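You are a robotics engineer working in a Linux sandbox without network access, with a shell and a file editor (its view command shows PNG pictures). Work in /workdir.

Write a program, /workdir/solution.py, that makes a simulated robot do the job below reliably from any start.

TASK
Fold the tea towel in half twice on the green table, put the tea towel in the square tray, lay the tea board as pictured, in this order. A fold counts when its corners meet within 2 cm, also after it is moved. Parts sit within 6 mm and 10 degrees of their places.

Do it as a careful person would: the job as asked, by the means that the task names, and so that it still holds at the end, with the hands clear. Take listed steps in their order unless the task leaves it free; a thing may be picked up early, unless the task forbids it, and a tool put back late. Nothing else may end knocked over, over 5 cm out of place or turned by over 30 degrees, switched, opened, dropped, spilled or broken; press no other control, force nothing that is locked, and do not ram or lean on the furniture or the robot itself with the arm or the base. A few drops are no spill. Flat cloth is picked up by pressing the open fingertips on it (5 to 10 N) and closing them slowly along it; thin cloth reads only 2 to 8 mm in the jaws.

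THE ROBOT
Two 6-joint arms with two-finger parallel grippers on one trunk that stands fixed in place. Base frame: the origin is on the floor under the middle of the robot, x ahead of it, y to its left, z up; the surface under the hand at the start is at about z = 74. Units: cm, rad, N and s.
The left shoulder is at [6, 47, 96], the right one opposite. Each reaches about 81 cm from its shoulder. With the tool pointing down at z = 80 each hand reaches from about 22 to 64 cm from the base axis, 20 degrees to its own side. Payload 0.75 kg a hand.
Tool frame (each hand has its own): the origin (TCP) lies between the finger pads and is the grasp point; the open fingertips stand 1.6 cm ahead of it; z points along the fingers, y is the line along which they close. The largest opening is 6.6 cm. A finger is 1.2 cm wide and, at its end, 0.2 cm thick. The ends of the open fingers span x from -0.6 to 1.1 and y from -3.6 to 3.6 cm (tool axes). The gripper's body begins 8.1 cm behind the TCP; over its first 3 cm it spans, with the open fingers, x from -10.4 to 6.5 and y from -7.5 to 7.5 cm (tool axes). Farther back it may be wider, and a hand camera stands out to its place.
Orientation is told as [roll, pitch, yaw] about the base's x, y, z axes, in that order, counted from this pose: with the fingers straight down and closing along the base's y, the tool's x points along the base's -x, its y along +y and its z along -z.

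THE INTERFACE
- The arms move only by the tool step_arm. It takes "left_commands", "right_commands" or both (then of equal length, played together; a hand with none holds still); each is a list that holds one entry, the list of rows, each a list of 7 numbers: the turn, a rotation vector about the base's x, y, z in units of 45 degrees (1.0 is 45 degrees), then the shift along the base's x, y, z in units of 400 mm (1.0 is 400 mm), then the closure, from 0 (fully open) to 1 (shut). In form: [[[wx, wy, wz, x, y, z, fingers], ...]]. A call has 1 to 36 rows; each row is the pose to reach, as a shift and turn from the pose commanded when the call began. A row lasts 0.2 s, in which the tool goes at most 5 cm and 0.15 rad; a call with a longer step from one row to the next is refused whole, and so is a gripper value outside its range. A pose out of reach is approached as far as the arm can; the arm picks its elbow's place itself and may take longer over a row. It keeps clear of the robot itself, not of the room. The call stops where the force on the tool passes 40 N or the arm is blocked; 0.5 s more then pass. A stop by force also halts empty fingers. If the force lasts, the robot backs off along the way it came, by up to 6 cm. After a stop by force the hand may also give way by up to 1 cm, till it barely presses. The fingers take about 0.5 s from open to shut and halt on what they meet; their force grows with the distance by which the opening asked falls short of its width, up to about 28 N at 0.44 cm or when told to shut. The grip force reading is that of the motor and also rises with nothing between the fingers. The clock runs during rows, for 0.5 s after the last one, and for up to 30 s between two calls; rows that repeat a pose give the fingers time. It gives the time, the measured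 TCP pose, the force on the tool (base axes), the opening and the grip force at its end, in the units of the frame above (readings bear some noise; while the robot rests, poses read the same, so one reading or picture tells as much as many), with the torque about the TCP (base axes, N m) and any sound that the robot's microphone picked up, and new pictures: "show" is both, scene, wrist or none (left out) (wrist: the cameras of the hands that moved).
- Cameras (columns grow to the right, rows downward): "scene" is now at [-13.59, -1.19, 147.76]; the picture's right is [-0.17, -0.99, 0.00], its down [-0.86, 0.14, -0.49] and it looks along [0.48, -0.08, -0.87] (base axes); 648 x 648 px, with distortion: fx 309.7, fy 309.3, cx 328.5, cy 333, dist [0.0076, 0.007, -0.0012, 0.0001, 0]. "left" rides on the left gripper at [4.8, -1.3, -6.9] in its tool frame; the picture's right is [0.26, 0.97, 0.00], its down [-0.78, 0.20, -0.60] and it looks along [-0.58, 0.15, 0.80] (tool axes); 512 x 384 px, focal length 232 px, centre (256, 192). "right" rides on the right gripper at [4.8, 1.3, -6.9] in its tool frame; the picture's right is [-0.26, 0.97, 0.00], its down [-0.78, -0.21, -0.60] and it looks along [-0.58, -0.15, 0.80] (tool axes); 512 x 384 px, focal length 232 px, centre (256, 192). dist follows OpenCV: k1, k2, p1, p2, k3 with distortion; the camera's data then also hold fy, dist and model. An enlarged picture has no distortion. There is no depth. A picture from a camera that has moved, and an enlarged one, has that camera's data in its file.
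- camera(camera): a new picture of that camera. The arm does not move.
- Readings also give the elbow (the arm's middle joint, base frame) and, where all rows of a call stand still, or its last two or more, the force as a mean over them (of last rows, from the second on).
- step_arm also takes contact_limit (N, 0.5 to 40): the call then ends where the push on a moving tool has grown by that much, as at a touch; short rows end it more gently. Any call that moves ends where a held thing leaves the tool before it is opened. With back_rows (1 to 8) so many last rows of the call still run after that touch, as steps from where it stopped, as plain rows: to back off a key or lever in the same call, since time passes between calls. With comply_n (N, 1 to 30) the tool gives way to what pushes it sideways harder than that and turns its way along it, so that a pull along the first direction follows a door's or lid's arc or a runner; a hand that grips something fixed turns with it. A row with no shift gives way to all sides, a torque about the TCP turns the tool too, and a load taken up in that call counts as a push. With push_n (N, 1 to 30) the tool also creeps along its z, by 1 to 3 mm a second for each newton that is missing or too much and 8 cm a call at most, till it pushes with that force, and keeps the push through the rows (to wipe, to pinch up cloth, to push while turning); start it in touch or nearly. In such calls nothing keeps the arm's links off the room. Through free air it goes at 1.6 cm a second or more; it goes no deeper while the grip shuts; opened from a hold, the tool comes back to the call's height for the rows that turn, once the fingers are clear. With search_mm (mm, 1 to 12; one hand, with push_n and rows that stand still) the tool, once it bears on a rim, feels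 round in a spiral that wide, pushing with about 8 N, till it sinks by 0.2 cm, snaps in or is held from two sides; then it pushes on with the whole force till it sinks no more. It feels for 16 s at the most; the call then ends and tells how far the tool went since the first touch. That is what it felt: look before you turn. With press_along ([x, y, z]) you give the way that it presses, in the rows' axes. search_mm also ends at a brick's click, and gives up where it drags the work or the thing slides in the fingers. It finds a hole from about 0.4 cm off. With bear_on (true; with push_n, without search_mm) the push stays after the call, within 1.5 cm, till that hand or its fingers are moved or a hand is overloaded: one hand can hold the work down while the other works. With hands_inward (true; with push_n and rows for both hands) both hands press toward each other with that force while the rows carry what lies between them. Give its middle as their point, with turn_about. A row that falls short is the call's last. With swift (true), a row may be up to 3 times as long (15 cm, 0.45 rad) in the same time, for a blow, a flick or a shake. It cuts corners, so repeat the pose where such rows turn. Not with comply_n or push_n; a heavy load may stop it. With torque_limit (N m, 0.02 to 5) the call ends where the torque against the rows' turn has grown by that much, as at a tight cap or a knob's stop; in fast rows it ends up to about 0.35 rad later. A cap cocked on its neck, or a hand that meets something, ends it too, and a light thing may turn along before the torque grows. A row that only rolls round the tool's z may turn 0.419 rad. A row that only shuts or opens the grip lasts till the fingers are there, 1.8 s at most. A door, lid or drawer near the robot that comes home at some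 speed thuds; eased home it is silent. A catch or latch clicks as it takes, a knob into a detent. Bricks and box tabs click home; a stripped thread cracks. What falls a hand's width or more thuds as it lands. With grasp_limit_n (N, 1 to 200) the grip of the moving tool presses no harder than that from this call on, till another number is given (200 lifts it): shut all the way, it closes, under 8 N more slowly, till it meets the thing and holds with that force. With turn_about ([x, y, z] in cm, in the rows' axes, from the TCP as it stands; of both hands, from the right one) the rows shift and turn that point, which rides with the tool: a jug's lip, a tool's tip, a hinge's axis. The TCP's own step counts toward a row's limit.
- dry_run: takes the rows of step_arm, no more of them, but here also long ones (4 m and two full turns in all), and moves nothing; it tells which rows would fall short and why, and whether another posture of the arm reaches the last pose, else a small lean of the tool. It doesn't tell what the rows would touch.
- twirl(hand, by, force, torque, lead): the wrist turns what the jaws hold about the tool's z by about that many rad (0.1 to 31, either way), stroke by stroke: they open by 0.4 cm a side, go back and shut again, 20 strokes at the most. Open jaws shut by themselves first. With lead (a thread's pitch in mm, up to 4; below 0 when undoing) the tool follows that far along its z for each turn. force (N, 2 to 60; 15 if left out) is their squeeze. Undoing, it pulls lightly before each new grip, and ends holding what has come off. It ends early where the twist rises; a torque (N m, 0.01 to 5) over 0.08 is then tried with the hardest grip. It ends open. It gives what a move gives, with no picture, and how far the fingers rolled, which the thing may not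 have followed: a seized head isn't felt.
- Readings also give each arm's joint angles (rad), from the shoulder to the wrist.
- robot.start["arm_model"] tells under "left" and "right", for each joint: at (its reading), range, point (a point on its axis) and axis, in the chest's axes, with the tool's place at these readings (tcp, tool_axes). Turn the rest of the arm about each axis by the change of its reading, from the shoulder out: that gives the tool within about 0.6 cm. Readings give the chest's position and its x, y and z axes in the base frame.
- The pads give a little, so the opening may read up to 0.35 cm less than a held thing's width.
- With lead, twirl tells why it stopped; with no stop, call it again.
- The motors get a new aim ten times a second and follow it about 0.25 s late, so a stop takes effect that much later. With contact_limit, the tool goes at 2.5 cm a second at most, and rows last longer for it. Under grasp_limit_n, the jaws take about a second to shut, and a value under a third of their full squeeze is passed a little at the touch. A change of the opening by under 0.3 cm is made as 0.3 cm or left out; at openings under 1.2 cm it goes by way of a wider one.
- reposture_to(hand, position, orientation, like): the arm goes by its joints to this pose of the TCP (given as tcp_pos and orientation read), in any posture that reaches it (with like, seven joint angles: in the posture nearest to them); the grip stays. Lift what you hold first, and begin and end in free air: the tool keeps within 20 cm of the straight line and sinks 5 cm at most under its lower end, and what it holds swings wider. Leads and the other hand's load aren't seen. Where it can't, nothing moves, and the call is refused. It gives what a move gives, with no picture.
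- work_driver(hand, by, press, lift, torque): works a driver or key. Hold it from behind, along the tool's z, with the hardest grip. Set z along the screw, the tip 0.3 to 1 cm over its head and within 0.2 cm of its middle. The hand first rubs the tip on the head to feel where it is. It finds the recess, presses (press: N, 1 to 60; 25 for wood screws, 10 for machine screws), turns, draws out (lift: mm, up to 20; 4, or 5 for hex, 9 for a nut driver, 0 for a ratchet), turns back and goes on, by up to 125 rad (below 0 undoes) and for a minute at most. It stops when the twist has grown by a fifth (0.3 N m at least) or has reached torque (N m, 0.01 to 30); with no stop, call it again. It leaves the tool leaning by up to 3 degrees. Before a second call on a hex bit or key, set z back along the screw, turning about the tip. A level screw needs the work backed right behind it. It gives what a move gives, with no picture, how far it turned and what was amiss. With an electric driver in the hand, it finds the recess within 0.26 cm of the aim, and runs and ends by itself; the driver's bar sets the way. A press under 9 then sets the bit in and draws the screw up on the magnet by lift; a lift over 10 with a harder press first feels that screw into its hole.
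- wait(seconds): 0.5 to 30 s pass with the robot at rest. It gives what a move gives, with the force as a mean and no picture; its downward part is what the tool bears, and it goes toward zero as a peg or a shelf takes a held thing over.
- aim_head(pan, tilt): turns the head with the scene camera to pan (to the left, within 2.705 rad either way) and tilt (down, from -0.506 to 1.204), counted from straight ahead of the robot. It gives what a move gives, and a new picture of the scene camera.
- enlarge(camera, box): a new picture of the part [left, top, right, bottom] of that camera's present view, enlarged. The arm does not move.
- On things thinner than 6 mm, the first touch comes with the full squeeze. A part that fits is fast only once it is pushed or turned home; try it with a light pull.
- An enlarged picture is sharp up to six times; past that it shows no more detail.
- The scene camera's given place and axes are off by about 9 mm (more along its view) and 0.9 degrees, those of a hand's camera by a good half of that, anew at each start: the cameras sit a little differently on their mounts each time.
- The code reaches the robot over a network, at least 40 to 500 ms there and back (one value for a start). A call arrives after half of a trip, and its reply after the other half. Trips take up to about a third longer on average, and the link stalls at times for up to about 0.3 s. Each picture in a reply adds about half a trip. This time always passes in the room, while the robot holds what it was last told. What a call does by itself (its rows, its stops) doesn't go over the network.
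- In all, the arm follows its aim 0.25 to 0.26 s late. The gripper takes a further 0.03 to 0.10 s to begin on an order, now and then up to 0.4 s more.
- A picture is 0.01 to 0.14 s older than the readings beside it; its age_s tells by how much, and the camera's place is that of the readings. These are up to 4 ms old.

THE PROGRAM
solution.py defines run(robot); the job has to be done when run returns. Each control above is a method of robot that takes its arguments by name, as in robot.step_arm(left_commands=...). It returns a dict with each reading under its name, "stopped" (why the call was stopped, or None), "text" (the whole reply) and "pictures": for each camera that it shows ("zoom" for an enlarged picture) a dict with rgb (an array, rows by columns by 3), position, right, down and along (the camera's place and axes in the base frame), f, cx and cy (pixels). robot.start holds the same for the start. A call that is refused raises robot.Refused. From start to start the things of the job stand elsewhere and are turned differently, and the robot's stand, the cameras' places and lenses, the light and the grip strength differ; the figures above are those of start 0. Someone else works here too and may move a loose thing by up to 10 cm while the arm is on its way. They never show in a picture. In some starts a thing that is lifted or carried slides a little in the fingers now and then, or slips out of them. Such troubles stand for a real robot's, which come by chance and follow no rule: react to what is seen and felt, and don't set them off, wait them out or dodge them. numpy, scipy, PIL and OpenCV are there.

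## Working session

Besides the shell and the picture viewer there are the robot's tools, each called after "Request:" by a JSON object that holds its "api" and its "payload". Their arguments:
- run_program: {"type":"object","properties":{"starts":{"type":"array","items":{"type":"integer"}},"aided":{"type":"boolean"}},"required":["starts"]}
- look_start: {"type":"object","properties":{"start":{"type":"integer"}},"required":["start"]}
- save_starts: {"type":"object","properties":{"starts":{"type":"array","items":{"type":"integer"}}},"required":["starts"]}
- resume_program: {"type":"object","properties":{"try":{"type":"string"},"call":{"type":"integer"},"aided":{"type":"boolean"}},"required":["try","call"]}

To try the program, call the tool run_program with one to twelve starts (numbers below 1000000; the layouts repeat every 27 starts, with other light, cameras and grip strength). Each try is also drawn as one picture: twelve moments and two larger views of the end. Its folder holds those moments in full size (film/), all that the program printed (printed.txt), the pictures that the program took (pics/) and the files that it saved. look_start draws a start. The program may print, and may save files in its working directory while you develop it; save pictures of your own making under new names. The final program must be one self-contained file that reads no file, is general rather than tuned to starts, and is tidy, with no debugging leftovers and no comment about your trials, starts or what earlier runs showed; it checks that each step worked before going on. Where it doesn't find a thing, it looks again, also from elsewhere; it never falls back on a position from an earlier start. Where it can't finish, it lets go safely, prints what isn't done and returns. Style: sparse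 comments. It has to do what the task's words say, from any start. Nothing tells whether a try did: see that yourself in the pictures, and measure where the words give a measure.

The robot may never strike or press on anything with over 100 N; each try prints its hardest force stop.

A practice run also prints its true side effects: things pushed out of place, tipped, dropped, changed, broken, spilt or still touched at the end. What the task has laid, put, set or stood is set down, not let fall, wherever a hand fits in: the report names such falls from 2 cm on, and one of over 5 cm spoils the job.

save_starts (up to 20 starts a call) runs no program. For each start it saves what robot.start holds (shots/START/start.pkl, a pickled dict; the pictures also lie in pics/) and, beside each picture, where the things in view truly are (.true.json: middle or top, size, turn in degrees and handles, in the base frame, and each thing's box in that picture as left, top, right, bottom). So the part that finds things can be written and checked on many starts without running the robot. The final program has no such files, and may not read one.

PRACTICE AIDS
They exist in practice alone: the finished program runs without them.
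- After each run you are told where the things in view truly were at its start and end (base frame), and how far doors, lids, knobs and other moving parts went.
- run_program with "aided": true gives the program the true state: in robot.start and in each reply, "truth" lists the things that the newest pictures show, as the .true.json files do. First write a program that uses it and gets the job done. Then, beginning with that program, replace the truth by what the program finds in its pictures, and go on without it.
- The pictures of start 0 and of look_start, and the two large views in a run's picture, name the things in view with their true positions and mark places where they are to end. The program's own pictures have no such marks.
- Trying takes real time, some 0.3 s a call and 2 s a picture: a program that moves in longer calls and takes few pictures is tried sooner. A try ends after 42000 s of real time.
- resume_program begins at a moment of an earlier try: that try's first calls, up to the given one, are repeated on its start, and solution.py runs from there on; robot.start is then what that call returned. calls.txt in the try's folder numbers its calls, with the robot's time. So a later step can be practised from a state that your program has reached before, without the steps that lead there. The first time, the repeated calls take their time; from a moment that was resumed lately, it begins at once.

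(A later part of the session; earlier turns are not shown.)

```bash
cd /workdir; cat src/h_folder.py
```

```text
# ---------------------------------------------------------------- handling the towel

PAD = np.array([0.5, 0.0, TIP])
SIDE = {"left": 1, "right": -1}
AHEAD = np.array([1.0, 0.0])
PRESSING = {"press_along": [0, 0, -1]}
PITCHES = np.radians([0, 12, 22, 30, 36, 42, 48, 54, -12, -22, -30])
END_PITCHES = np.radians([32, 36, 40, 44])
HEM = 3.0
EDGE_TILT = 0.09


def touching(point, axes):
    return point - axes @ PAD, axes


def holding(hand, xy, height, yaw, lean=np.zeros(2)):
    """The pose with the fingertips at a point, leant along a vector and as much farther out as the reach needs."""
    point = at(xy, TABLE + height)
    leans = lean + np.arange(0, 1.3, 0.01)[:, None] * heading(bearing(hand, point))
    fingers = at(unit(leans) * np.sin(norm(leans))[:, None], -np.cos(norm(leans)))
    stretch = norm(point - (HAND_LENGTH + TIP) * fingers - SHOULDER[hand])
    lean = leans[np.argmin(np.maximum(stretch, 57.0))]
    return touching(point, tool(yaw, norm(lean), angle_of(lean)))


def hand_gap(step):
    left, right = (position + gripper_points(4.0)[0] @ axes.T for position, axes in step.values())
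    return cdist(left, right).min()


def inward_lean(span):
    """How far two hands have to lean toward each other to pinch a span apart without touching."""
    return np.clip(1.0 - 0.034 * span, 0.25, 0.75)


def blend(first, last, part):
    return first + part * (last - first)


@dataclass
class Grip:
    """A place to pinch the cloth. The fingers close across the yaw and lean along it."""
    xy: np.ndarray
    yaw: float
    pitch: float = 0.0
    tilt: float = 0.0

    def pose(self, height=0.0):
        axes = turn(self.tilt * at(heading(self.yaw), 0.0)) @ tool(self.yaw, self.pitch, self.yaw)
        return touching(at(self.xy, TABLE + height + 0.6 * abs(np.sin(self.pitch))), axes)

    @property
    def lean(self):
        return self.pitch * heading(self.yaw)


def poses(grips, height=0.0):
    return {hand: grip.pose(height) for hand, grip in grips.items()}


class Folder:
    """Spreads the towel, folds it twice and lays it in the tray."""

    def __init__(self, rig, scene, porter):
        self.rig, self.scene, self.porter = rig, scene, porter
        self.place = scene.folding_place()
        self.home = self.place - 2.3 * AHEAD
        self.room = None

    def prepare(self):
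        """Look over the table, clear the folding place and see how the towel lies."""
        self.scene.survey()
        self.porter.clear(within(at(self.place, 0.0), FOLDING_SIZE, MAP.xy))
        self.room = Room(self.scene.heights(towel=0))
        if not self.scene.towel.any():
            raise Trouble("the towel is not in sight")
        return self.look(MAP.outline(self.scene.towel))

    def look(self, points, margin=3.0, floor=TABLE):
        view = self.rig.look("scene", at(points, floor), margin)
        middle = (np.min(points, 0) + np.max(points, 0)) / 2
        return Cloth(view, middle, floor, grown(self.scene.pixels_of_things(view), 3), self.scene.ground)

    def effort(self, steps, opening=4.0):
        """What a series of poses of one or both hands costs; infinite if one is blocked or out of reach."""
        worst = max(strain(hand, *pose) for step in steps for hand, pose in step.items())
        if worst > 1:
            return np.inf
        spare = min(self.room.spare(*pose, opening) for step in steps for pose in step.values())
        gap = min(hand_gap(step) for step in steps) if len(steps[0]) == 2 else np.inf
        if spare < 0.1 or gap < 2.4:
            return np.inf
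        return 1.5 * worst ** 2 + 3 * max(0, 1 - spare) + 0.5 * max(0, 4 - gap)

    def grips_at(self, hand, xy, yaw, turns=(0.0,)):
        """The ways to pinch at a point with their costs, the best first."""
        grips = [(Grip(xy, yaw + turned, pitch), 1.5 * abs(turned) + abs(pitch)) for turned in turns for pitch in PITCHES]
        ways = [(cost + self.effort([{hand: grip.pose()}]), grip) for grip, cost in grips]
        return sorted((way for way in ways if way[0] < np.inf), key=lambda way: way[0])

    def follow(self, steps, **options):
        """Go through poses; tells whether that went undisturbed."""
        return not self.rig.move({hand: [(*step[hand], None) for step in steps] for hand in steps[0]}, **options)

    def tips(self, hand):
        position, axes = self.rig.pose(hand)
        return position + axes @ PAD

    def holds(self, hand):
        return self.rig.closure[hand] == 1 and 0.08 < self.rig.opening(hand) < 2.0

    def hover(self, grips, width):
        self.rig.move({hand: [(*grip.pose(15), width), (*grip.pose(4), None)] for hand, grip in grips.items()})

    def press(self, grips, push):
        """Bring the fingertips down on the cloth; tells whether nothing was in the way."""
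        if not all(self.follow([poses(grips, height)], rows=2) for height in (2, 0.7)):
            return False
        self.rig.move({hand: [(None, None, None)] for hand in grips}, rows=5, push_n=push, **PRESSING)
        return True

    def pinch(self, grips, width, push=6.0, sweep=np.zeros(2)):
        """Press the open fingertips on the cloth and close them, moving by sweep meanwhile."""
        rig = self.rig
        self.hover(grips, width)
        empty = grips
        for attempt in range(3):
            if not self.press(empty, push + attempt):
                return False
            rig.move({hand: [(rig.position(hand) + at(sweep, 0.0), None, 0.0)] for hand in empty},
                     rows=6, push_n=push + attempt, grasp_limit_n=200, **PRESSING)
            empty = {hand: grip for hand, grip in empty.items() if not self.holds(hand)}
            if not empty or sweep.any():
                break
            rig.move({hand: [(rig.position(hand) + 3 * UP, None, None), (None, None, width + 0.4 * (attempt + 1))]
                      for hand in empty}, rows=2)
        return not empty

    def release(self, hands, width=3.0, sweep=np.zeros(2)):
        """Open the fingers, moving by sweep meanwhile, and take the hands away."""
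        rig = self.rig
        dips = {hand: width / 2 * abs(rig.axes(hand)[2, 1]) for hand in hands}
        rig.move({hand: [(rig.position(hand) + at(sweep, dips[hand]), None, width)] for hand in hands}, rows=4)
        rig.move({hand: [(rig.position(hand) + 3 * UP - 3 * rig.axes(hand)[:, 2], None, None)] for hand in hands}, rows=2)
        rig.park()

    def put_down(self):
        """Lay down whatever the hands still hold, on the folding place."""
        rig = self.rig
        hands = [hand for hand in HANDS if self.holds(hand)]
        if len(hands) == 1 and self.tips(hands[0])[2] > TABLE + 8:
            rig.park([other(hands[0])])
            return self.trail(hands[0])
        if hands:
            rig.move({hand: [(rig.position(hand) - max(self.tips(hand)[2] - TABLE - 2, 0) * UP, None, None)]
                      for hand in hands}, speed=2.5)
        return self.release(HANDS)

    # ------------------------------------------------------------ spreading

    def trail(self, hand):
        """Let the towel hang from one hand and draw it out across the folding place."""
        yaw = bearing(hand, self.place)
        lift = [{hand: holding(hand, blend(self.tips(hand)[:2], self.place, 0.7), 33, yaw)}]
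        strokes = [[{hand: holding(hand, self.place + along * direction, height, yaw)}
                    for along, height in ((-12, 38), (-12, 38), (-9, 29), (-1, 19), (7, 9), (11, 4), (11, 1.5))]
                   for direction in heading(np.arange(0.4, 6.3, np.pi / 4))]
        if self.follow(lift, speed=3):
            self.follow(min(strokes, key=self.effort), speed=2.2)
        self.release([hand])

    def spread_by_one(self, cloth, attempt):
        """Draw the towel out by a corner, or by what looks most like one."""
        ways = []
        for index, bend, match in cloth.tips:
            xy = cloth.outline[index] + (4.5 if match > 0.9 else 2.5) * left_of(cloth.tangents[index])
            for hand in HANDS:
                for cost, grip in self.grips_at(hand, xy, bearing(hand, xy), (0.0, -0.6, 0.6))[:1]:
                    ways.append((0.1 * cost - match - 0.1 * bend - 0.3 * (match > 0.9), hand, grip))
        if not ways:
            raise Trouble("the towel is out of reach")
        _, hand, grip = sorted(ways, key=lambda way: way[0])[attempt % 3 % len(ways)]
        if self.pinch({hand: grip}, 3.6):
            above = holding(hand, blend(grip.xy, cloth.middle, 0.6), 18, grip.yaw, grip.lean)
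            self.follow([{hand: grip.pose(4)}, {hand: above}], speed=2.5)
        self.put_down()

    def hanging(self, ahead, height, span):
        """Both hands holding the towel across the folding place, some way ahead of its middle."""
        return {hand: holding(hand, self.place + [ahead, side * span / 2], height, -side * np.pi / 2,
                              [0, -side * inward_lean(span)]) for hand, side in SIDE.items()}

    def lifting(self, grips, middle):
        """From the pinches up to where the towel hangs free, across the folding place."""
        centre = (grips["left"].xy + grips["right"].xy) / 2
        chord = grips["left"].xy - grips["right"].xy
        span, spin = norm(chord) - 0.6, wrap(np.pi / 2 - angle_of(chord))
        steps = [poses(grips, 3)]
        for xy, height, part in ((blend(centre, middle, 0.3), 10, 0.05), (blend(centre, middle, 0.7), 18, 0.2),
                                 (blend(middle, self.place, 0.2), 24, 0.4), (blend(middle, self.place, 0.5), 28, 0.6),
                                 (blend(middle, self.place, 0.8), 30, 0.8), (self.place, 30, 1.0)):
            across = heading(angle_of(chord) + part * spin)
            steps.append({})
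            for hand, side in SIDE.items():
                grip = grips[hand]
                yaw = grip.yaw + part * (spin + wrap(-side * np.pi / 2 - spin - grip.yaw))
                lean = blend(grip.lean, -side * inward_lean(span) * across, min(1, 2 * part))
                steps[-1][hand] = holding(hand, xy + side * span / 2 * across, height, yaw, lean)
        return steps

    def laying(self, span, sense):
        """The stroke that lays the hanging towel down, cut short where the hands do not reach; None if they never do."""
        stroke = ((-17, 30), (-17, 30), (-16, 27.5), (-12.5, 24.5), (-7.5, 21), (-1, 16.5), (5, 11.5), (9.5, 6.5),
                  (12, 3.5), (12, 0.9))
        for most in (17, 15, 12, 10, 8, 6, 4):
            nearer = min(17 - most, 2) * (sense < 0)
            steps = [self.hanging(min(sense * along - nearer, most), height, span) for along, height in stroke]
            if self.effort(steps, 3.0) < np.inf:
                return steps
        return None

    def plan_spreading(self, cloth):
        """The best way to lift the towel with both hands: the grips, the sense of the stroke, whether it is taut."""
        @cache
        def ways(hand, index, sector):
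            xy = cloth.outline[index] + 2.1 * left_of(cloth.tangents[index])
            return self.grips_at(hand, xy, sector * 0.05, (0.0, -0.25, 0.25, -0.5, 0.5))[:16]

        best, plan = -np.inf, None
        for worth, first, second, taut in islice(cloth.pairs(), 120):
            if worth < best + 2:
                break
            along = angle_of(cloth.outline[second] - cloth.outline[first])
            yaws = along + np.clip(wrap(angle_of(cloth.tangents[[first, second]]) - along), -0.5, 0.5) + [0, np.pi]
            for sense, hands in ((1, HANDS[::-1]), (-1, HANDS)):
                if sense * np.sin(along) < -0.2:
                    continue
                choices = [ways(hand, index, round(yaw / 0.05)) for hand, index, yaw in zip(hands, (first, second), yaws)]
                both = sorted(((a + b, dict(sorted(zip(hands, (one, two))))) for a, one in choices[0] for b, two in choices[1]),
                              key=lambda way: way[0])
                for cost, grips in islice((way for way in both if hand_gap(poses(way[1])) > 2.8), 3):
                    cost += self.effort(self.lifting(grips, cloth.middle), 0.5)
                    if worth - cost > best:
                        best, plan = worth - cost, (grips, sense, taut)
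        return plan

    def span(self):
        return norm(self.tips("left") - self.tips("right"))

    def stretch(self):
        """Draw the hands apart by turns till the cloth between them is taut."""
        for hand in HANDS * 4:
            before = self.span()
            if before > 24 or not all(map(self.holds, HANDS)):
                break
            self.rig.move({hand: [(None, None, None)]}, rows=6, push_n=2, press_along=[0, SIDE[hand], 0])
            if self.span() < before + 0.7:
                break

    def spread_by_two(self, cloth, grips, sense, taut):
        """Lift the towel with both hands and lay it down in one stroke that smooths it."""
        if self.pinch(grips, 3.4) and self.follow(self.lifting(grips, cloth.middle), speed=2.5, spin=0.1):
            if not taut:
                self.stretch()
            stroke = self.laying(self.span() - 0.8 * (not taut), sense)
            if stroke and all(map(self.holds, HANDS)) and self.follow(stroke, speed=2.2):
                return self.release(HANDS)
        return self.put_down()

    def lies_flat(self, cloth, leniency):
        if cloth.mask.sum() * cloth.grid.step ** 2 < 0.9 * TOWEL ** 2:
            return False
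        sides, stray, lack = cloth.flaws(TOWEL, TOWEL)
        return np.abs(sides).max() < 1.0 * leniency and stray < 0.8 * leniency and lack < 1.0 * leniency

    def spread(self):
        for attempt in range(12):
            cloth = self.prepare()
            if self.lies_flat(cloth, 1 + 0.15 * attempt):
                return cloth
            plan = self.plan_spreading(cloth)
            if plan:
                self.spread_by_two(cloth, *plan)
            else:
                self.spread_by_one(cloth, attempt)
        raise Trouble("the towel could not be spread")

    # ------------------------------------------------------------ folding

    def halving(self, grips, strip):
        """Lift the towel by its middle line, turn that to point ahead and lay both halves down to its left."""
        centre = (grips["left"].xy + grips["right"].xy) / 2
        chord = grips["right"].xy - grips["left"].xy

        def step(xy, height, part):
            yaw = blend(angle_of(chord), 0.0, part)
            return {hand: holding(hand, xy - side * (norm(chord) / 2 - 0.2) * heading(yaw), height, yaw,
                                  blend(grips[hand].lean, 0.4 * (side > 0) * heading(yaw), part))
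                    for hand, side in SIDE.items()}

        start = strip + [0, 9.5]
        lift = [step(centre, height, 0) for height in (3, 10, 16)]
        lift += [step(blend(centre, start, part), 16, part) for part in (*np.linspace(0.1, 1, 10), 1, 1)]
        stroke = ((8, 13), (2, 8.5), (-3, 4), (-6.5, 1.5), (-6.6, 0.7))
        return lift, [step(strip + [0, y], height, 1) for y, height in stroke]

    def fold_once(self, cloth):
        near_left, near_right, far_right, far_left = cloth.corners
        across = unit(near_right + far_right - near_left - far_left)
        grips = {}
        for hand, near, far in (("left", near_left, far_left), ("right", near_right, far_right)):
            inward = SIDE[hand] * across
            middle = cloth.stripe_edge((near + far) / 2, unit(far - near), inward)
            ways = self.grips_at(hand, middle + 1.5 * inward, angle_of(across))
            if not ways:
                return False
            grips[hand] = ways[0][1]
        plans = []
        for shift in np.arange(-8, 8.1, 2):
            strip = self.home + [0, shift]
            lift, lay = self.halving(grips, strip)
            later = min(self.effort([poses(self.end_grips(strip + SQUARE[1:3] * [TOWEL, TOWEL / 2], pitch))])
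                        for pitch in END_PITCHES)
            plans.append((self.effort([poses(grips)] + lift + lay, 3.0) + min(later, 20) + 0.05 * abs(shift), lift, lay))
        cost, lift, lay = min(plans, key=lambda plan: plan[0])
        if cost < np.inf and self.pinch(grips, 3.0) and self.follow(lift, speed=2.5, spin=0.09) and self.follow(lay, speed=1.5):
            self.release(HANDS)
            return True
        self.put_down()
        return False

    def end_grips(self, ends, pitch):
        """Grips on the near end of the halved towel; the outer fingers come down on the table and sweep up both layers."""
        across = unit(ends[0] - ends[1])
        xy = {"left": ends[0] - 3.0 * across, "right": ends[1] + 1.4 * across}
        return {hand: Grip(xy[hand] - (HEM - 2) * left_of(across), angle_of(-side * across), pitch, side * EDGE_TILT)
                for hand, side in SIDE.items()}

    def fold_again(self, cloth):
        """Lift the halved towel by its near end, lay its far half down toward the robot and the near half on that."""
        ends = cloth.corners[:2]
        across = unit(ends[0] - ends[1])
        ahead = -left_of(across)
        cost, pitch = min((self.effort([poses(self.end_grips(ends, pitch))]) + pitch, pitch) for pitch in END_PITCHES)
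        grips = self.end_grips(ends, pitch)
        if cost == np.inf or not self.pinch(grips, 4.0, 8.0, 2.0 * ahead):
            self.release(HANDS)
            return False
        offsets = {hand: (self.tips(hand)[:2] - ends.mean(0)) @ across for hand in HANDS}

        def steps(origin, across, stroke):
            return [{hand: holding(hand, origin - along * left_of(across) + offsets[hand] * across, height,
                                   angle_of(-side * across), -side * pitch * across) for hand, side in SIDE.items()}
                    for along, height in stroke]

        origin, square = self.home * AHEAD + [-TOWEL / 2, ends[:, 1].mean()], left_of(AHEAD)
        going = self.follow(steps(ends.mean(0), across, ((4, 4), (13, 20)))
                            + steps(origin, square, ((13, 29.5), (0, 29.5), (0, 29.5), (0, 29.5))), speed=2.5)
        going = going and self.follow(steps(origin, square, ((0, 27), (4, 24), (11, 19.5), (19, 12.5))), speed=2)
        origin = origin + 2 * AHEAD
        for stroke in (((14.5, 10.5), (10.5, 9), (7, 6.5), (5.5, 4.5)), ((HEM, 2.5), (HEM - 0.5, 1.2))):
            if going:
                origin, across = self.near_end(origin)
                going = self.follow(steps(origin, across, stroke), speed=1.3)
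        if not going:
            self.put_down()
            return False
        self.release(HANDS, 4.0, 2.0 * left_of(across))
        return True

    def near_end(self, expected):
        """The middle and direction of the towel's near end, while the hands hold the other end above it."""
        cloth = self.look(expected + np.array([[-3.0, -8.0], [14.0, 8.0]]))
        point, outward = cloth.side(-AHEAD, -0.3, 0.3)
        across = -left_of(outward)
        depth = (point - cloth.outline) @ outward
        aside = (cloth.outline[(depth > 1.0) & (depth < 3.5)] - point) @ across
        return point + (aside.min() + aside.max()) / 2 * across, across

    # ------------------------------------------------------------ into the tray

    def carrying(self, hand, grip, corner, ahead, yaw):
        """Lift the folded towel by its corners and trail it into the tray, where it is to lie at a yaw."""
        spin = wrap(yaw - angle_of(ahead))
        turned = rz(spin)[:2, :2]
        taken = grip.xy + 2.3 * ahead
        inward = corner + TOWEL / 4 * (ahead - left_of(ahead)) - taken
        end = self.scene.tray[:2] - turned @ inward
        diagonal = unit(inward)
        start = end + 14.5 * turned @ diagonal
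        lift = [holding(hand, taken + along * diagonal, height, grip.yaw, grip.lean) for along, height in ((1, 3.5), (5, 11), (6, 24))]
        lift += [holding(hand, blend(taken + 6 * diagonal, start, part), 24, grip.yaw + part * spin, grip.lean * (1 - part))
                 for part in (0.2, 0.4, 0.6, 0.8, 1, 1, 1)]
        lay = [holding(hand, end + along * turned @ diagonal, height, grip.yaw + spin)
               for along, height in ((14.5, 17), (12, 13.5), (7.5, 9), (3, 4.5), (0, 3), (0, 1.6))]
        return [{hand: pose} for pose in lift], [{hand: pose} for pose in lay], turned @ ahead

    def to_tray(self, cloth):
        ends = cloth.corners[:2]
        across = unit(ends[0] - ends[1])
        ahead = -left_of(across)
        xy = ends[0] - 3.2 * across + 1.2 * ahead
        plans = []
        for hand in HANDS:
            for facing in (-1, 1):
                for cost, grip in self.grips_at(hand, xy, angle_of(facing * across))[:1]:
                    grip.tilt = -EDGE_TILT * facing
                    for quarter in range(4):
                        lift, lay, lying = self.carrying(hand, grip, ends[0], ahead, self.scene.tray[2] + quarter * np.pi / 2)
                        leaning = 1 + lay[-1][hand][1][2, 2]
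                        plans.append((cost + self.effort(lift + lay, 1.0) + 5 * leaning, hand, grip, lift, lay, lying))
        cost, hand, grip, lift, lay, lying = min(plans, key=lambda plan: plan[0], default=(np.inf,) * 6)
        if cost == np.inf:
            raise Trouble("there is no way to the tray")
        if self.pinch({hand: grip}, 4.6, 8.0, 2.3 * ahead) and self.follow(lift, speed=2.5) and self.follow(lay, speed=1.5):
            self.release([hand], 3.6, -1.8 * lying)
            return True
        self.put_down()
        return False
```

```bash
cd /workdir; cat exp/dev.py exp/t3.py exp/t4.py exp/t5.py exp/t6.py exp/t7.py exp/t8.py exp/e18.py exp/e13.py
```

```text
import pickle, time, sys
np.set_printoptions(linewidth=200,suppress=True,precision=2)
_log=open('log.txt','w'); _t0=time.time()
def log(*a): print(*a,file=_log,flush=True)
class Spy:
    def __init__(s,robot): s._r=robot; s.start=robot.start; s.Refused=robot.Refused; s.n=0; s.truth={}; s.t=0; s._note(robot.start)
    def _note(s,r):
        s.t=r.get('time_s',s.t)
        if r.get('truth'):
            s.things=r['truth']; s.truth.update({t['name']:t for t in r['truth']})
    def __getattr__(s,k):
        f=getattr(s._r,k)
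        def g(**kw):
            r=f(**kw); s.n+=1; s._note(r)
            if r.get('stopped'): log('   [call',s.n,'stopped]',r['stopped'][:90])
            return r
        return g
def say(rig,h,tag=''):
    l=rig.reading; p,R=rig.pose(h)
    log(f'#{rig.robot.n} t={rig.robot.t} rt={time.time()-_t0:.0f}',tag,h,p,lean_and_yaw(h,p,R),'F',l[h+'_ft_force'],'open',l[h+'_opening'],l[h+'_grip_force'])
_adj=adjust
def adjust(rig,s,b):
    b,m=_adj(rig,s,b); log('adjust',b,[c[0][0] for c in s],m); return b,m
def dump_cal(rig,board,**kw):
    pickle.dump(dict(errors=rig.errors,head=rig.head_errors,board=board,mount=rig.mount,lens=rig.lens['scene'].__dict__,**kw),open('calib.pkl','wb'))
import functools, traceback
def trace(cls,*names):
    for name in names:
        def wrapit(f,name=name):
            @functools.wraps(f)
            def g(self,*a,**k):
                def sh(x):
                    if isinstance(x,Thing): return f'{x.kind.name}{x.foot}y{x.yaw:.2f}p{x.proof:.2f}'
                    if isinstance(x,Kind): return x.name
                    if isinstance(x,Cloth): return ''
                    if isinstance(x,Plan): return f'<{x.hand} c{x.cost:.1f} l{np.degrees(x.lean):.0f} {np.degrees(x.taking):.0f}>{np.degrees(x.setting):.0f}>'
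                    if isinstance(x,np.ndarray): return str(x) if x.size<9 else '.'
                    if isinstance(x,(tuple,list)): return '('+','.join(map(sh,x))+')'
                    if callable(x): return 'f'
                    if isinstance(x,float): return f'{x:.2f}'
                    return str(x)[:60]
                rb=self.rig.robot; pre=' '.join(map(sh,a)); n0=rb.n
                r=f(self,*a,**k)
                log(f'#{n0}-{rb.n} t={rb.t} rt={time.time()-_t0:.0f} {name} {pre} -> {sh(r)}')
                return r
            return g
        setattr(cls,name,wrapit(getattr(cls,name)))
def begin(robot):
    robot=Spy(robot); rig=Rig(robot); rig.park(); rig.aim_head(-0.08,0.87); pano=rig.raw_panorama(); board=calibrate(rig,pano)
    scene=Scene(rig,board,rig.calibrated('scene',pano)); dump_cal(rig,board,pano=pano.__dict__)
    log('scene',board,scene.tray,[(t.kind.name,t.foot[:2],round(t.proof,2)) for t in scene.loose])
    b=robot.truth.get('bamboo tea board'); robot.gauge=np.array(b['centre'][:2])-board[:2] if b else np.zeros(2); log('gauge',robot.gauge)
    return robot,rig,scene
KN={'cup stand':'cup stand','cup':'celadon cup','pot':'small clay pot','infuser':'steel infuser','lid':'clay lid'}
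def true_of(rig,scene,kind,foot):
    T=[t for t in getattr(rig.robot,'things',[]) if t['name']==KN[kind.name]]
    if not T: return None
    t=min(T,key=lambda t:norm(np.array(t['centre'][:2])-foot[:2]))
    return np.r_[np.array(t['centre'][:2])-rig.robot.gauge,t['foot_top_z'][0]],t.get('tilt')
def watch_porter():
    trace(Porter,'approach','take','carry','lay','set_aside','search')
    for name in ('observe','in_hand'):
        def w(f,name=name):
            def g(self,hand,a,*b):
                r=f(self,hand,a,*b); kind=a if b else a.kind; exp=b[0] if b else a.foot; got=r if b else (r.foot if r else None)
                t=true_of(self.rig,self.scene,kind,exp)
                log(f'   #{self.rig.robot.n} {name} {kind.name} exp',exp,'seen-exp',None if got is None else got-exp,'true-exp',t and t[0]-exp,'tilt',t and t[1],'' if b or not r else f'proof {r.proof:.2f} yaw {r.yaw:.2f}','open',self.rig.opening(hand))
                return r
            return g
        setattr(Porter,name,w(getattr(Porter,name)))
    def wg(f):
        def g(self,hand,position=None,axes=None,opening=None,**k):
            r=f(self,hand,position,axes,opening,**k)
            if position is not None: log('      go',position,'err',self.position(hand)-position)
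            return r
        return g
    Rig.go=wg(Rig.go)
def final_report(rig,scene):
    rig.park(); rig.look('scene',at(scene.board,TABLE),22); T=rig.robot.things
    b=[t for t in T if 'tea board' in t['name']][0]; B=np.array([*b['centre'][:2],np.radians(b['yaw'])])
    for t in T:
        if t['name'] in KN.values():
            p=(np.array(t['centre'][:2])-B[:2])@rz(B[2])[:2,:2]; R=np.vstack([POT_RING,STAND_RINGS]); d=(p-R)[np.argmin(norm(p-R))]
            log('FINAL',t['name'],d,'off %.2f'%norm(d),t['foot_top_z'],'tilt',t['tilt'],'yaw',t['yaw']-b['yaw'] if 'pot' in t['name'] else '')
def save_state(rig,scene,name='state',**kw):
    d=dict(rig={k:v for k,v in rig.__dict__.items() if k not in('robot','reading','lens')},lens={k:dict(rgb=v.rgb,f=v.f,centre=v.centre,position=v.position,axes=v.axes) for k,v in rig.lens.items()},
      scene={k:v for k,v in scene.__dict__.items() if k not in('rig','view','loose','laid')},loose=[(KINDS.index(t.kind),t.foot,t.yaw,t.proof) for t in scene.loose],laid=[(KINDS.index(t.kind),t.foot,t.yaw,t.proof) for t in scene.laid],gauge=rig.robot.gauge,n=rig.robot.n,**kw)
    rig.reading=rig.robot.wait(seconds=0.5); d['n']=rig.robot.n
    pickle.dump(d,open(name+'.pkl','wb')); log('STATE',name,'call',rig.robot.n,'t',rig.robot.t)
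def load_state(robot,path):
    d=pickle.load(open(path,'rb')); robot=Spy(robot); robot.n=d['n']; robot.gauge=d['gauge']
    rig=Rig.__new__(Rig); rig.__dict__.update(d['rig']); rig.robot=robot; rig.reading=robot.start; rig.lens={k:View(**v) for k,v in d['lens'].items()}
    scene=Scene.__new__(Scene); scene.__dict__.update(d['scene']); scene.rig=rig
    scene.loose,scene.laid=[[Thing(KINDS[k],f,y,p) for k,f,y,p in d[n]] for n in('loose','laid')]
    return robot,rig,scene
def towel_truth(rig):
    t=rig.robot.truth['tea towel']; return np.array(t['own_corners'])-at(rig.robot.gauge,0.)
def snap(rig,c,tag='',margin=21,z=TABLE,cam='scene'):
    v=rig.look(cam,at(c,z),margin); t=rig.robot.truth.get('tea towel',{})
    cv2.imwrite(f's{rig.robot.n:03d}_{tag}.png',v.rgb[...,::-1]); pickle.dump(dict(f=v.f,centre=v.centre,position=v.position,axes=v.axes,green=v.green,corners=towel_truth(rig)),open(f's{rig.robot.n:03d}_{tag}.pkl','wb'))
    log(f'#{rig.robot.n} t={rig.robot.t} rt={time.time()-_t0:.0f} SNAP {tag}',np.round(towel_truth(rig),1).tolist(),'open',t.get('lies_open'),'top',t.get('top_z'),'jaws',[rig.opening(h) for h in HANDS]); return v
def watch_folder():
    trace(Folder,'spread_by_one','stretch','trail','put_down','fold_once','fold_again','to_tray','near_end','lies_flat')
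    def wrapm(name,after):
        f=getattr(Folder,name)
        def g(self,*a,**k):
            r=f(self,*a,**k); after(self,r,*a); return r
        setattr(Folder,name,g)
    def after_pinch(self,r,grips,*a):
        log(f'#{self.rig.robot.n} t={self.rig.robot.t} pinch',r,[(h,g.xy,round(np.degrees(g.yaw)),round(np.degrees(g.pitch)),'tip-aim',self.tips(h)-at(g.xy,TABLE),self.rig.opening(h)) for h,g in grips.items()])
    wrapm('pinch',after_pinch)
    def after_plan(self,r,cloth): log('   plan',round(float(next(cloth.pairs())[0]),1),r and r[1:])
    wrapm('stretch',lambda self,r:log('   span',round(self.span(),1),[self.rig.reading[h+'_ft_force'] for h in HANDS]))
    wrapm('plan_spreading',after_plan)
    def look(self,points,margin=3.0,floor=TABLE):
        rig=self.rig; view=rig.look("scene",at(points,floor),margin); t=rig.robot.truth.get('tea towel',{})
        n=f's{rig.robot.n:03d}'; cv2.imwrite(n+'.png',view.rgb[...,::-1]); tr=towel_truth(rig) if t else None
        pickle.dump(dict(f=view.f,centre=view.centre,position=view.position,axes=view.axes,green=view.green,corners=tr,floor=floor,ground=np.packbits(self.scene.ground),middle=(np.min(points,0)+np.max(points,0))/2,others=np.packbits(grown(self.scene.pixels_of_things(view),3))),open(n+'.pkl','wb'))
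        log(f'#{rig.robot.n} t={rig.robot.t} rt={time.time()-_t0:.0f} SNAP',None if tr is None else np.round(tr-[0,0,TABLE],1).tolist(),'top',t.get('top_z'))
        return Cloth(view,(np.min(points,0)+np.max(points,0))/2,floor,grown(self.scene.pixels_of_things(view),3),self.scene.ground)
    Folder.look=look
def flaws(cl,w,l):
    try: log('   flaws',cl.flaws(w,l),'corners',cl.corners.tolist() and np.round(cl.corners,1).tolist())
    except Trouble as e: log('   flaws',e)
def mism(rig):
    c=towel_truth(rig); return np.round(np.sort(cdist(c,c)[np.triu_indices(4,1)]),1).tolist()
def resume(robot,path):
    d=pickle.load(open(path,'rb')); robot,rig,scene=load_state(robot,path); watch_folder()
    F=Folder.__new__(Folder); F.rig,F.scene,F.porter=rig,scene,Porter(rig,scene); F.place=d['place']; F.home=F.place-2.3*AHEAD; F.room=Room(scene.heights(towel=0))
    return robot,rig,scene,F
def fingers(rig,h):
    p,a=rig.pose(h); o=rig.opening(h)/2
    return np.round([p+a@(PAD+[0,s*o,0])-[0,0,TABLE] for s in (1,-1)],2).tolist()
_strain=strain
def strain(h,p,a): return _strain(h,p,a)*RELAX
RELAX=1.0
def h1(F,cloth,bias=0.7,shift=0.,w=3.0):
    near_left, near_right, far_right, far_left = cloth.corners
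    across = unit(near_right + far_right - near_left - far_left); grips = {}
    for hand, near, far in (("left", near_left, far_left), ("right", near_right, far_right)):
        inward = SIDE[hand] * across
        middle = cloth.stripe_edge((near + far) / 2, unit(far - near), inward)
        grips[hand] = F.grips_at(hand, middle + 1.5 * inward+bias*unit(far-near), angle_of(across))[0][1]
    lift,lay=F.halving(grips,F.home+[0,shift])
    F.pinch(grips,w); F.follow(lift,speed=2.5,spin=.09); F.follow(lay,speed=1.5); F.release(HANDS)
def h2(F,cloth,edge=0.35,fold=0.5,bias=0.0,w=3.0,pitch=0.55):
    rig=F.rig; near_left, near_right, far_right, far_left = cloth.corners
    across = unit(near_right + far_right - near_left - far_left); ahead=left_of(across); grips={}
    for hand, near, far,d in (("left", near_left, far_left,edge), ("right", near_right, far_right,fold)):
        inward = SIDE[hand] * across
        middle = cloth.stripe_edge((near + far) / 2, unit(far - near), inward)
        rim=cloth.outline[np.argmin(norm(cloth.outline-middle))]; middle=middle+((rim-middle)@inward)*inward; log(hand,'middle',middle,(near+far)/2)
        grips[hand]=Grip(middle+(d+.5)*inward+bias*ahead,angle_of(inward),pitch)
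    c=(grips['left'].xy+grips['right'].xy)/2
    F.hover(grips,w)
    for z in (2,1.0,0.5,0.1): F.follow([poses(grips,z)],rows=2); log(z,[F.tips(h)-at(grips[h].xy,TABLE) for h in HANDS])
    snap(rig,grips['left'].xy,'land',3.5,TABLE,'left')
    rig.move({hand: [(None, None, None)] for hand in grips}, rows=5, push_n=6, **PRESSING); log('pushed',[F.tips(h)-at(grips[h].xy,TABLE) for h in HANDS]); snap(rig,grips['left'].xy,'push',3.5,TABLE,'left')
    rig.move({hand: [(None, None, 0.0)] for hand in grips},rows=6, push_n=6, grasp_limit_n=200, **PRESSING); log('shut',[F.tips(h)-at(grips[h].xy,TABLE) for h in HANDS]); snap(rig,grips['left'].xy,'shut',3.5,TABLE,'left'); snap(rig,grips['right'].xy,'shut',3.5,TABLE,'right')
    half=norm(grips['left'].xy-grips['right'].xy)/2-.2
    def step(a,z): return {h:holding(h,c+a*ahead-s*half*across,z,grips[h].yaw,grips[h].lean) for h,s in SIDE.items()}
    F.follow([step(0,3),step(0,6)],speed=2); snap(rig,grips['left'].xy,'up',8,TABLE+3,'left')
    F.follow([step(0,11),step(0,16),step(-8,16),step(-8,16),step(-8,16)],speed=2.5); snap(rig,c-8*ahead,'hang',12,TABLE+8)
    F.follow([step(a+1.5,z) for a,z in ((-8,13),(-2,8.5),(3,4),(6.5,1.7),(6.6,1.0))],speed=1.5); snap(rig,c,'laid',12)
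    F.release(HANDS); snap(rig,c,'done',11)
def mid_grips(cloth,edge=1.2,fold=1.6,bias=0.,pitch=.5):
    near_left, near_right, far_right, far_left = cloth.corners
    across = unit(near_right + far_right - near_left - far_left); ahead=left_of(across); grips={}
    for hand, near, far,d in (("left", near_left, far_left,edge), ("right", near_right, far_right,fold)):
        inward = SIDE[hand] * across
        middle = cloth.stripe_edge((near + far) / 2, unit(far - near), inward)
        rim=cloth.outline[np.argmin(norm(cloth.outline-middle))]; middle=middle+((rim-middle)@inward)*inward; log(hand,'middle',middle,(near+far)/2)
        grips[hand]=Grip(middle+d*inward+bias*ahead,angle_of(inward),pitch)
    return grips,across,ahead
def h2(F,cloth,w=6.6,push=9,rows=12,slack=0.3,**k):
    rig=F.rig; grips,across,ahead=mid_grips(cloth,**k)
    c=(grips['left'].xy+grips['right'].xy)/2
    F.hover(grips,w); F.press(grips,push); log('pushed',[F.tips(h)-at(grips[h].xy,TABLE) for h in HANDS])
    rig.move({hand: [(None, None, 0.0)] for hand in grips},rows=rows, push_n=push, grasp_limit_n=200, **PRESSING); log('shut',[F.tips(h)-at(grips[h].xy,TABLE) for h in HANDS])
    half=norm(grips['left'].xy-grips['right'].xy)/2-slack
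    def step(a,z): return {h:holding(h,c+a*ahead-s*half*across,z,grips[h].yaw,grips[h].lean) for h,s in SIDE.items()}
    F.follow([step(0,3),step(0,4)],speed=2); snap(rig,c,'up',14,TABLE); log('span',F.span(),2*half)
    F.follow([step(0,10),step(0,15),step(-8,15),step(-8,15),step(-8,15)],speed=2.5); snap(rig,c-8*ahead,'hang',12,TABLE+8); log('span',F.span(),2*half)
    F.follow([step(a+1.5,z) for a,z in ((-8,12),(-2.5,7.5),(2,3.5),(5,1.7),(5.1,1.0))],speed=1.5); snap(rig,c,'laid',12)
    F.release(HANDS); snap(rig,c,'done',11)
def h2e(F,cloth,inside=2.2,w=3.6,bias=0.,rbias=0.,out=.75,wr=3.5):
    rig=F.rig; grips,across,ahead=mid_grips(cloth,edge=inside-w/2,fold=1.6)
    yaw=angle_of(ahead); L=Grip(grips['left'].xy+bias*ahead,yaw,0.1,-0.09); R=grips['right']; R.xy=R.xy+rbias*ahead
    F.pinch({'left':L},w,8.0,w/2*across); log('left',fingers(rig,'left'))
    lt=L.xy+w/2*across
    def left(xy,z,t): return touching(at(xy,TABLE+z),Grip(xy,yaw,0.1,-t).pose()[1])
    F.follow([{'left':left(lt,0.8,.3)},{'left':left(lt,0.8,out)}],speed=2); snap(rig,lt,'edge',9)
    log('gap',hand_gap({'left':left(lt,.8,out),'right':R.pose()}),hand_gap({'left':left(lt,.8,out),'right':R.pose(4)}))
    F.pinch({'right':R},wr)
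    rt=R.xy-0.2*across
    def step(a,z,t=out): return {'left':left(lt+a*ahead,z+1.6,t),'right':holding('right',rt+a*ahead,z,R.yaw,R.lean)}
    c=(lt+rt)/2
    log('strain',[round(strain('left',*step(a,z,t)['left']),2) for a,z,t in ((0,3,out),(-8,15,1.1),(8,1,out))])
    F.follow([step(0,2),step(0,4)],speed=2); snap(rig,c,'up',14,TABLE)
    F.follow([step(0,10,1.0),step(0,15.5,1.1),step(-8,15.5,1.1),step(-8,15.5,1.1),step(-8,15.5,1.1)],speed=2.5); snap(rig,c-8*ahead,'hang',12,TABLE+8)
    F.follow([step(a+1.5,z,t) for a,z,t in ((-8,12.5,1.1),(-2,8,1.05),(3,3.8,.9),(6.5,1.5,out),(6.6,0.7,out))],speed=1.5); snap(rig,c,'laid',12)
    rig.move({'left':[(rig.position('left')+.3*UP,None,2.0)],'right':[(None,None,3.0)]},rows=4)
    rig.move({'left':[(rig.position('left')-4*across+1*UP,None,None),(rig.position('left')-7*across+5*UP,None,None)],'right':[(rig.position('right')+3*UP-3*rig.axes('right')[:,2],None,None)]*2},speed=2)
    rig.park(); snap(rig,c,'done',11)
def t4(F,cloth):
    rig=F.rig; near_left, near_right, far_right, far_left = cloth.corners
    d=unit(near_left-far_right); xy=far_right+3.2*d
    cost,g=F.grips_at('left',xy,angle_of(-d),(0.,))[0]; log('t4',g)
    F.pinch({'left':g},3.6,8.)
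    def step(a,z): return {'left':holding('left',xy+a*d,z,g.yaw,g.lean)}
    F.follow([step(0.5,3),step(4,11),step(10,20),step(16,20),step(16,20),step(16,20)],speed=2.5); snap(rig,xy+16*d,'hang4',12,TABLE+10)
    F.follow([step(16,17),step(12,14),step(6,9),step(1,4),step(-1,1.5),step(-1,.8)],speed=1.5); snap(rig,xy+7*d,'laid4',12)
    F.release(['left']); snap(rig,xy+7*d,'done4',12)
def t2(F,cloth,w=3.6):
    rig=F.rig; near_left, near_right, far_right, far_left = cloth.corners
    d=unit(near_left+near_right-far_right-far_left); xy=(far_right+far_left)/2+1.2*d
    cost,g=F.grips_at('left',xy,angle_of(-d),(0.,))[0]; g=Grip(xy,angle_of(d)+np.pi/2,0.25); log('t2',g,strain('left',*g.pose()))
    F.pinch({'left':g},w,8.)
    def step(a,z): return {'left':holding('left',xy+a*d,z,g.yaw,g.lean)}
    F.follow([step(0.5,3),step(4,9),step(9,16),step(13,16),step(13,16),step(13,16)],speed=2.5); snap(rig,xy+13*d,'hang2',12,TABLE+10)
    F.follow([step(13,12.5),step(8,8.5),step(3,4.5),step(-.5,1.7),step(-.5,.8)],speed=1.5); snap(rig,xy+7*d,'laid2',12)
    F.release(['left']); snap(rig,xy+7*d,'done2',12)
def edge_pinch(F,hand,xy,inward,w,inside,pitch,thick,facing,push=8.,rows=10):
    """xy: point on the edge; inner finger lands `inside` and stays."""
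    rig=F.rig; yaw=angle_of(facing*left_of(inward))
    def pose(o,z=0.):
        t=-facing*min(thick/max(o,.01),.3)
        return Grip(xy+(inside-o/2)*inward,yaw,pitch,t).pose(z+thick/2)
    log('edge strain',strain(hand,*pose(w)),strain(hand,*pose(0.5)))
    rig.move({hand:[(*pose(w,12),w),(*pose(w,4),None)]})
    for z in (2,.7): rig.move({hand:[(*pose(w,z),None)]},rows=2)
    rig.move({hand:[(None,None,None)]},rows=5,push_n=push,**PRESSING); log('pressed',fingers(rig,hand))
    dz=(rig.position(hand)-pose(w)[0])*UP
    rig.move({hand:[(pose(o)[0]+dz,pose(o)[1],o) for o in np.linspace(w,0,rows+1)[1:]]},push_n=push,grasp_limit_n=200,**PRESSING); log('shut',fingers(rig,hand),rig.opening(hand))
    return xy+inside*inward,yaw
def h2(F,cloth,w=6.6,push=9,rows=12,slack=0.3,end=44.,back=.45,stop=1.5,rise=.5,**k):
    rig=F.rig; grips,across,ahead=mid_grips(cloth,**k)
    c=(grips['left'].xy+grips['right'].xy)/2
    F.hover(grips,w); F.press(grips,push); log('pushed',[F.tips(h)-at(grips[h].xy,TABLE) for h in HANDS])
    rig.move({hand: [(None, None, stop)] for hand in grips},rows=rows, push_n=push, grasp_limit_n=200, **PRESSING); snap(rig,grips['left'].xy,'part',4,TABLE+1,'left')
    rig.move({hand: [(None, None, 0.0)] for hand in grips},rows=3, push_n=push, **PRESSING); log('shut',[F.tips(h)-at(grips[h].xy,TABLE) for h in HANDS])
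    snap(rig,grips['left'].xy,'shut',4,TABLE+1,'left'); half=norm(grips['left'].xy-grips['right'].xy)/2-slack; e=end-c[0]; d=(6.6-w)/2
    def step(a,z,b=0.): return {h:holding(h,c+a*ahead-s*half*across,z,grips[h].yaw,grips[h].lean-b*ahead) for h,s in SIDE.items()}
    F.follow([step(0,3),step(0,4),step(0,10),step(0,15+d),step(e-13-d,15+d),step(e-13-d,15+d),step(e-13-d,15+d)],speed=2.5); snap(rig,c+(e-13)*ahead,'hang',12,TABLE+8)
    st=[step(e+a,z,b*back) for a,z,b in ((-13-d,12+d,0),(-7.5,7.5,.4),(-3,3.5,.8),(0,1.7,1),(0.1,1.0,1))]; log('strain',[round(strain('left',*s['left']),2) for s in st])
    F.follow(st,speed=1.5); snap(rig,c+(e-5)*ahead,'laid',12)
    F.release(HANDS); snap(rig,c+(e-5)*ahead,'done',11)
def t2(F,cloth):
    rig=F.rig; near_left, near_right, far_right, far_left = cloth.corners
    d=unit(near_left+near_right-far_right-far_left); m=(far_right+far_left)/2
    xy,yaw=edge_pinch(F,'left',m,d,4.2,3.0,0.4,0.4,1); snap(rig,xy,'pinch',10)
    def step(a,z): return {'left':holding('left',xy+a*d,z,yaw,.4*heading(yaw))}
    F.follow([step(0.5,3),step(4,9),step(9,15),step(11,15),step(11,15),step(11,15)],speed=2.5); snap(rig,xy+13*d,'hang2',12,TABLE+10)
    F.follow([step(11,11.5),step(7,8),step(2.5,4.5),step(-.5,1.7),step(-.5,.8)],speed=1.5); snap(rig,xy+5*d,'laid2',12)
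    F.release(['left']); snap(rig,xy+5*d,'done2',12)
def h2e(F,cloth,inside=2.2,w=3.8,bias=-0.9,out=.75,wr=3.5,end=44.,back=.45,thick=.3):
    rig=F.rig; grips,across,ahead=mid_grips(cloth,edge=0,fold=1.6); R=grips['right']
    lt,yaw=edge_pinch(F,'left',grips['left'].xy+bias*ahead,across,w,inside,0.0,thick,1)
    def left(xy,z,t,b=0.): return touching(at(xy,TABLE+z),Grip(xy,yaw,-b,-t).pose()[1])
    F.follow([{'left':left(lt,0.8,.4)},{'left':left(lt,0.8,out)}],speed=2); snap(rig,lt,'edge',9)
    F.pinch({'right':R},wr)
    rt=R.xy-0.2*across; e=end-rt[0]
    def step(a,z,b=0.,up=1.5): return {'left':left(lt+(a+1.8*b)*ahead,z+up*(1-b)+.2,out,b*back),'right':holding('right',rt+a*ahead,z,R.yaw,R.lean-b*back*ahead)}
    c=(lt+rt)/2
    F.follow([step(0,2),step(0,4)],speed=2); snap(rig,c,'up',14,TABLE)
    F.follow([step(0,10),step(0,15.5),step(e-14,15.5),step(e-14,15.5),step(e-14,15.5)],speed=2.5); snap(rig,c+(e-14)*ahead,'hang',12,TABLE+8)
    st=[step(e+a,z,b) for a,z,b in ((-14,13,0),(-8,8,.4),(-3,3.5,.8),(0,1.5,1),(0.1,0.9,1))]; log('strain',[[round(strain(h,*s[h]),2) for h in HANDS] for s in st])
    F.follow(st,speed=1.5); snap(rig,c+(e-5)*ahead,'laid',12)
    A=at(across,0.)
    rig.move({'left':[(rig.position('left')+.3*UP,None,1.6)],'right':[(rig.position('right')+.5*UP,None,3.0)]},rows=4)
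    rig.move({'left':[(rig.position('left')-4*A+1*UP,None,None),(rig.position('left')-7*A+5*UP,None,None)],'right':[(rig.position('right')+3*UP-3*rig.axes('right')[:,2],None,None)]*2},speed=2)
    rig.park(); snap(rig,c+(e-5)*ahead,'done',11)
def h2x(F,cloth,d=3.5,lift=4.5,pull=1.5,w=3.7,pl=.65,pr=.6,inside=.7,end=44.,back=.45,slack=.3,bias=0.):
    rig=F.rig; grips,across,ahead=mid_grips(cloth,edge=0,fold=d,bias=bias); R=grips['right']; R.pitch=pr; L=grips['left']; L.pitch=pl
    F.pinch({'right':R},w)
    def hold(g,h,xy,z,b=0.): return holding(h,xy,z,g.yaw,g.lean-b*ahead)
    rt=F.tips('right')[:2]
    F.follow([{'right':hold(R,'right',rt,2)},{'right':hold(R,'right',rt+pull*across,lift)}],speed=1.5); snap(rig,L.xy+4*across,'exposed',12)
    cl=F.look(cloth.corners); near=cl.outline[(np.abs((cl.outline-L.xy)@ahead)<2)&(np.abs((cl.outline-L.xy)@across)<5)]
    off=np.median((near-L.xy)@across); log('hem moved',off); L.xy=L.xy+(off+inside)*across
    log('gap',hand_gap({'left':L.pose(),'right':rig.pose('right')}))
    F.hover({'left':L},w); F.press({'left':L},6); snap(rig,L.xy,'land',4,TABLE+1,'left')
    rig.move({'left': [(None, None, 0.0)]},rows=6, push_n=6, grasp_limit_n=200, **PRESSING); snap(rig,L.xy,'shut',4,TABLE+1,'left')
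    lt=F.tips('left')[:2]-off*across+slack*across; log('lt',lt,rt); e=end-rt[0]; lt=lt+((rt-lt)@ahead)*ahead; c=(lt+rt)/2
    def step(a,z,b=0.): return {'left':hold(L,'left',lt+a*ahead,z,b),'right':hold(R,'right',rt+a*ahead,z,b)}
    F.follow([step(0,4.5)],speed=1.5); snap(rig,c,'up',12)
    F.follow([step(0,10),step(0,16),step(e-14.5,16),step(e-14.5,16),step(e-14.5,16)],speed=2.5); snap(rig,c+(e-13)*ahead,'hang',12,TABLE+8)
    st=[step(e+a,z,b*back) for a,z,b in ((-14.5,13.5,0),(-7.5,7.5,.4),(-3,3.5,.8),(0,1.7,1),(0.1,1.0,1))]; log('strain',[round(strain('left',*s['left']),2) for s in st],[round(hand_gap(s),1) for s in st])
    F.follow(st,speed=1.5); snap(rig,c+(e-5)*ahead,'laid',12)
    F.release(HANDS); snap(rig,c+(e-5)*ahead,'done',11)
SRC='/workdir/runs/032_start14/h1.pkl'
def run(robot):
    robot,rig,scene,F=resume(robot,SRC)
    try:
        cl=F.look(MAP.outline(scene.towel)); h2x(F,cl,bias=-.15); print(mism(rig))
    except Exception: log(traceback.format_exc()); print('crash')
def run(robot):
    robot,rig,scene=begin(robot); watch_folder(); trace(Porter,'set_aside')
    F=Folder(rig,scene,Porter(rig,scene)); log('zone',F.place)
    prep=F.prepare; k=[0]
    def prepare():
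        cl=prep(); k[0]+=1; save_state(rig,scene,f'st{k[0]}',place=F.place); flaws(cl,TOWEL,TOWEL)
        if k[0]>5 and not F.lies_flat(cl,2.0): raise Trouble('enough')
        return cl
    F.prepare=prepare
    try:
        cl=F.spread(); print('flat after',k[0]-1)
        if F.fold_once(cl):
            k[0]=-10; cl=F.prepare(); flaws(cl,TOWEL/2,TOWEL); print('fold1',mism(rig))
            if F.fold_again(cl):
                cl=F.prepare(); flaws(cl,TOWEL/2,TOWEL/2); print('fold2',mism(rig))
                F.to_tray(cl); snap(rig,scene.tray[:2],'tray',14); print('tray',mism(rig))
    except Trouble as e: print('trouble',e)
    except Exception: log(traceback.format_exc()); print('crash')
```

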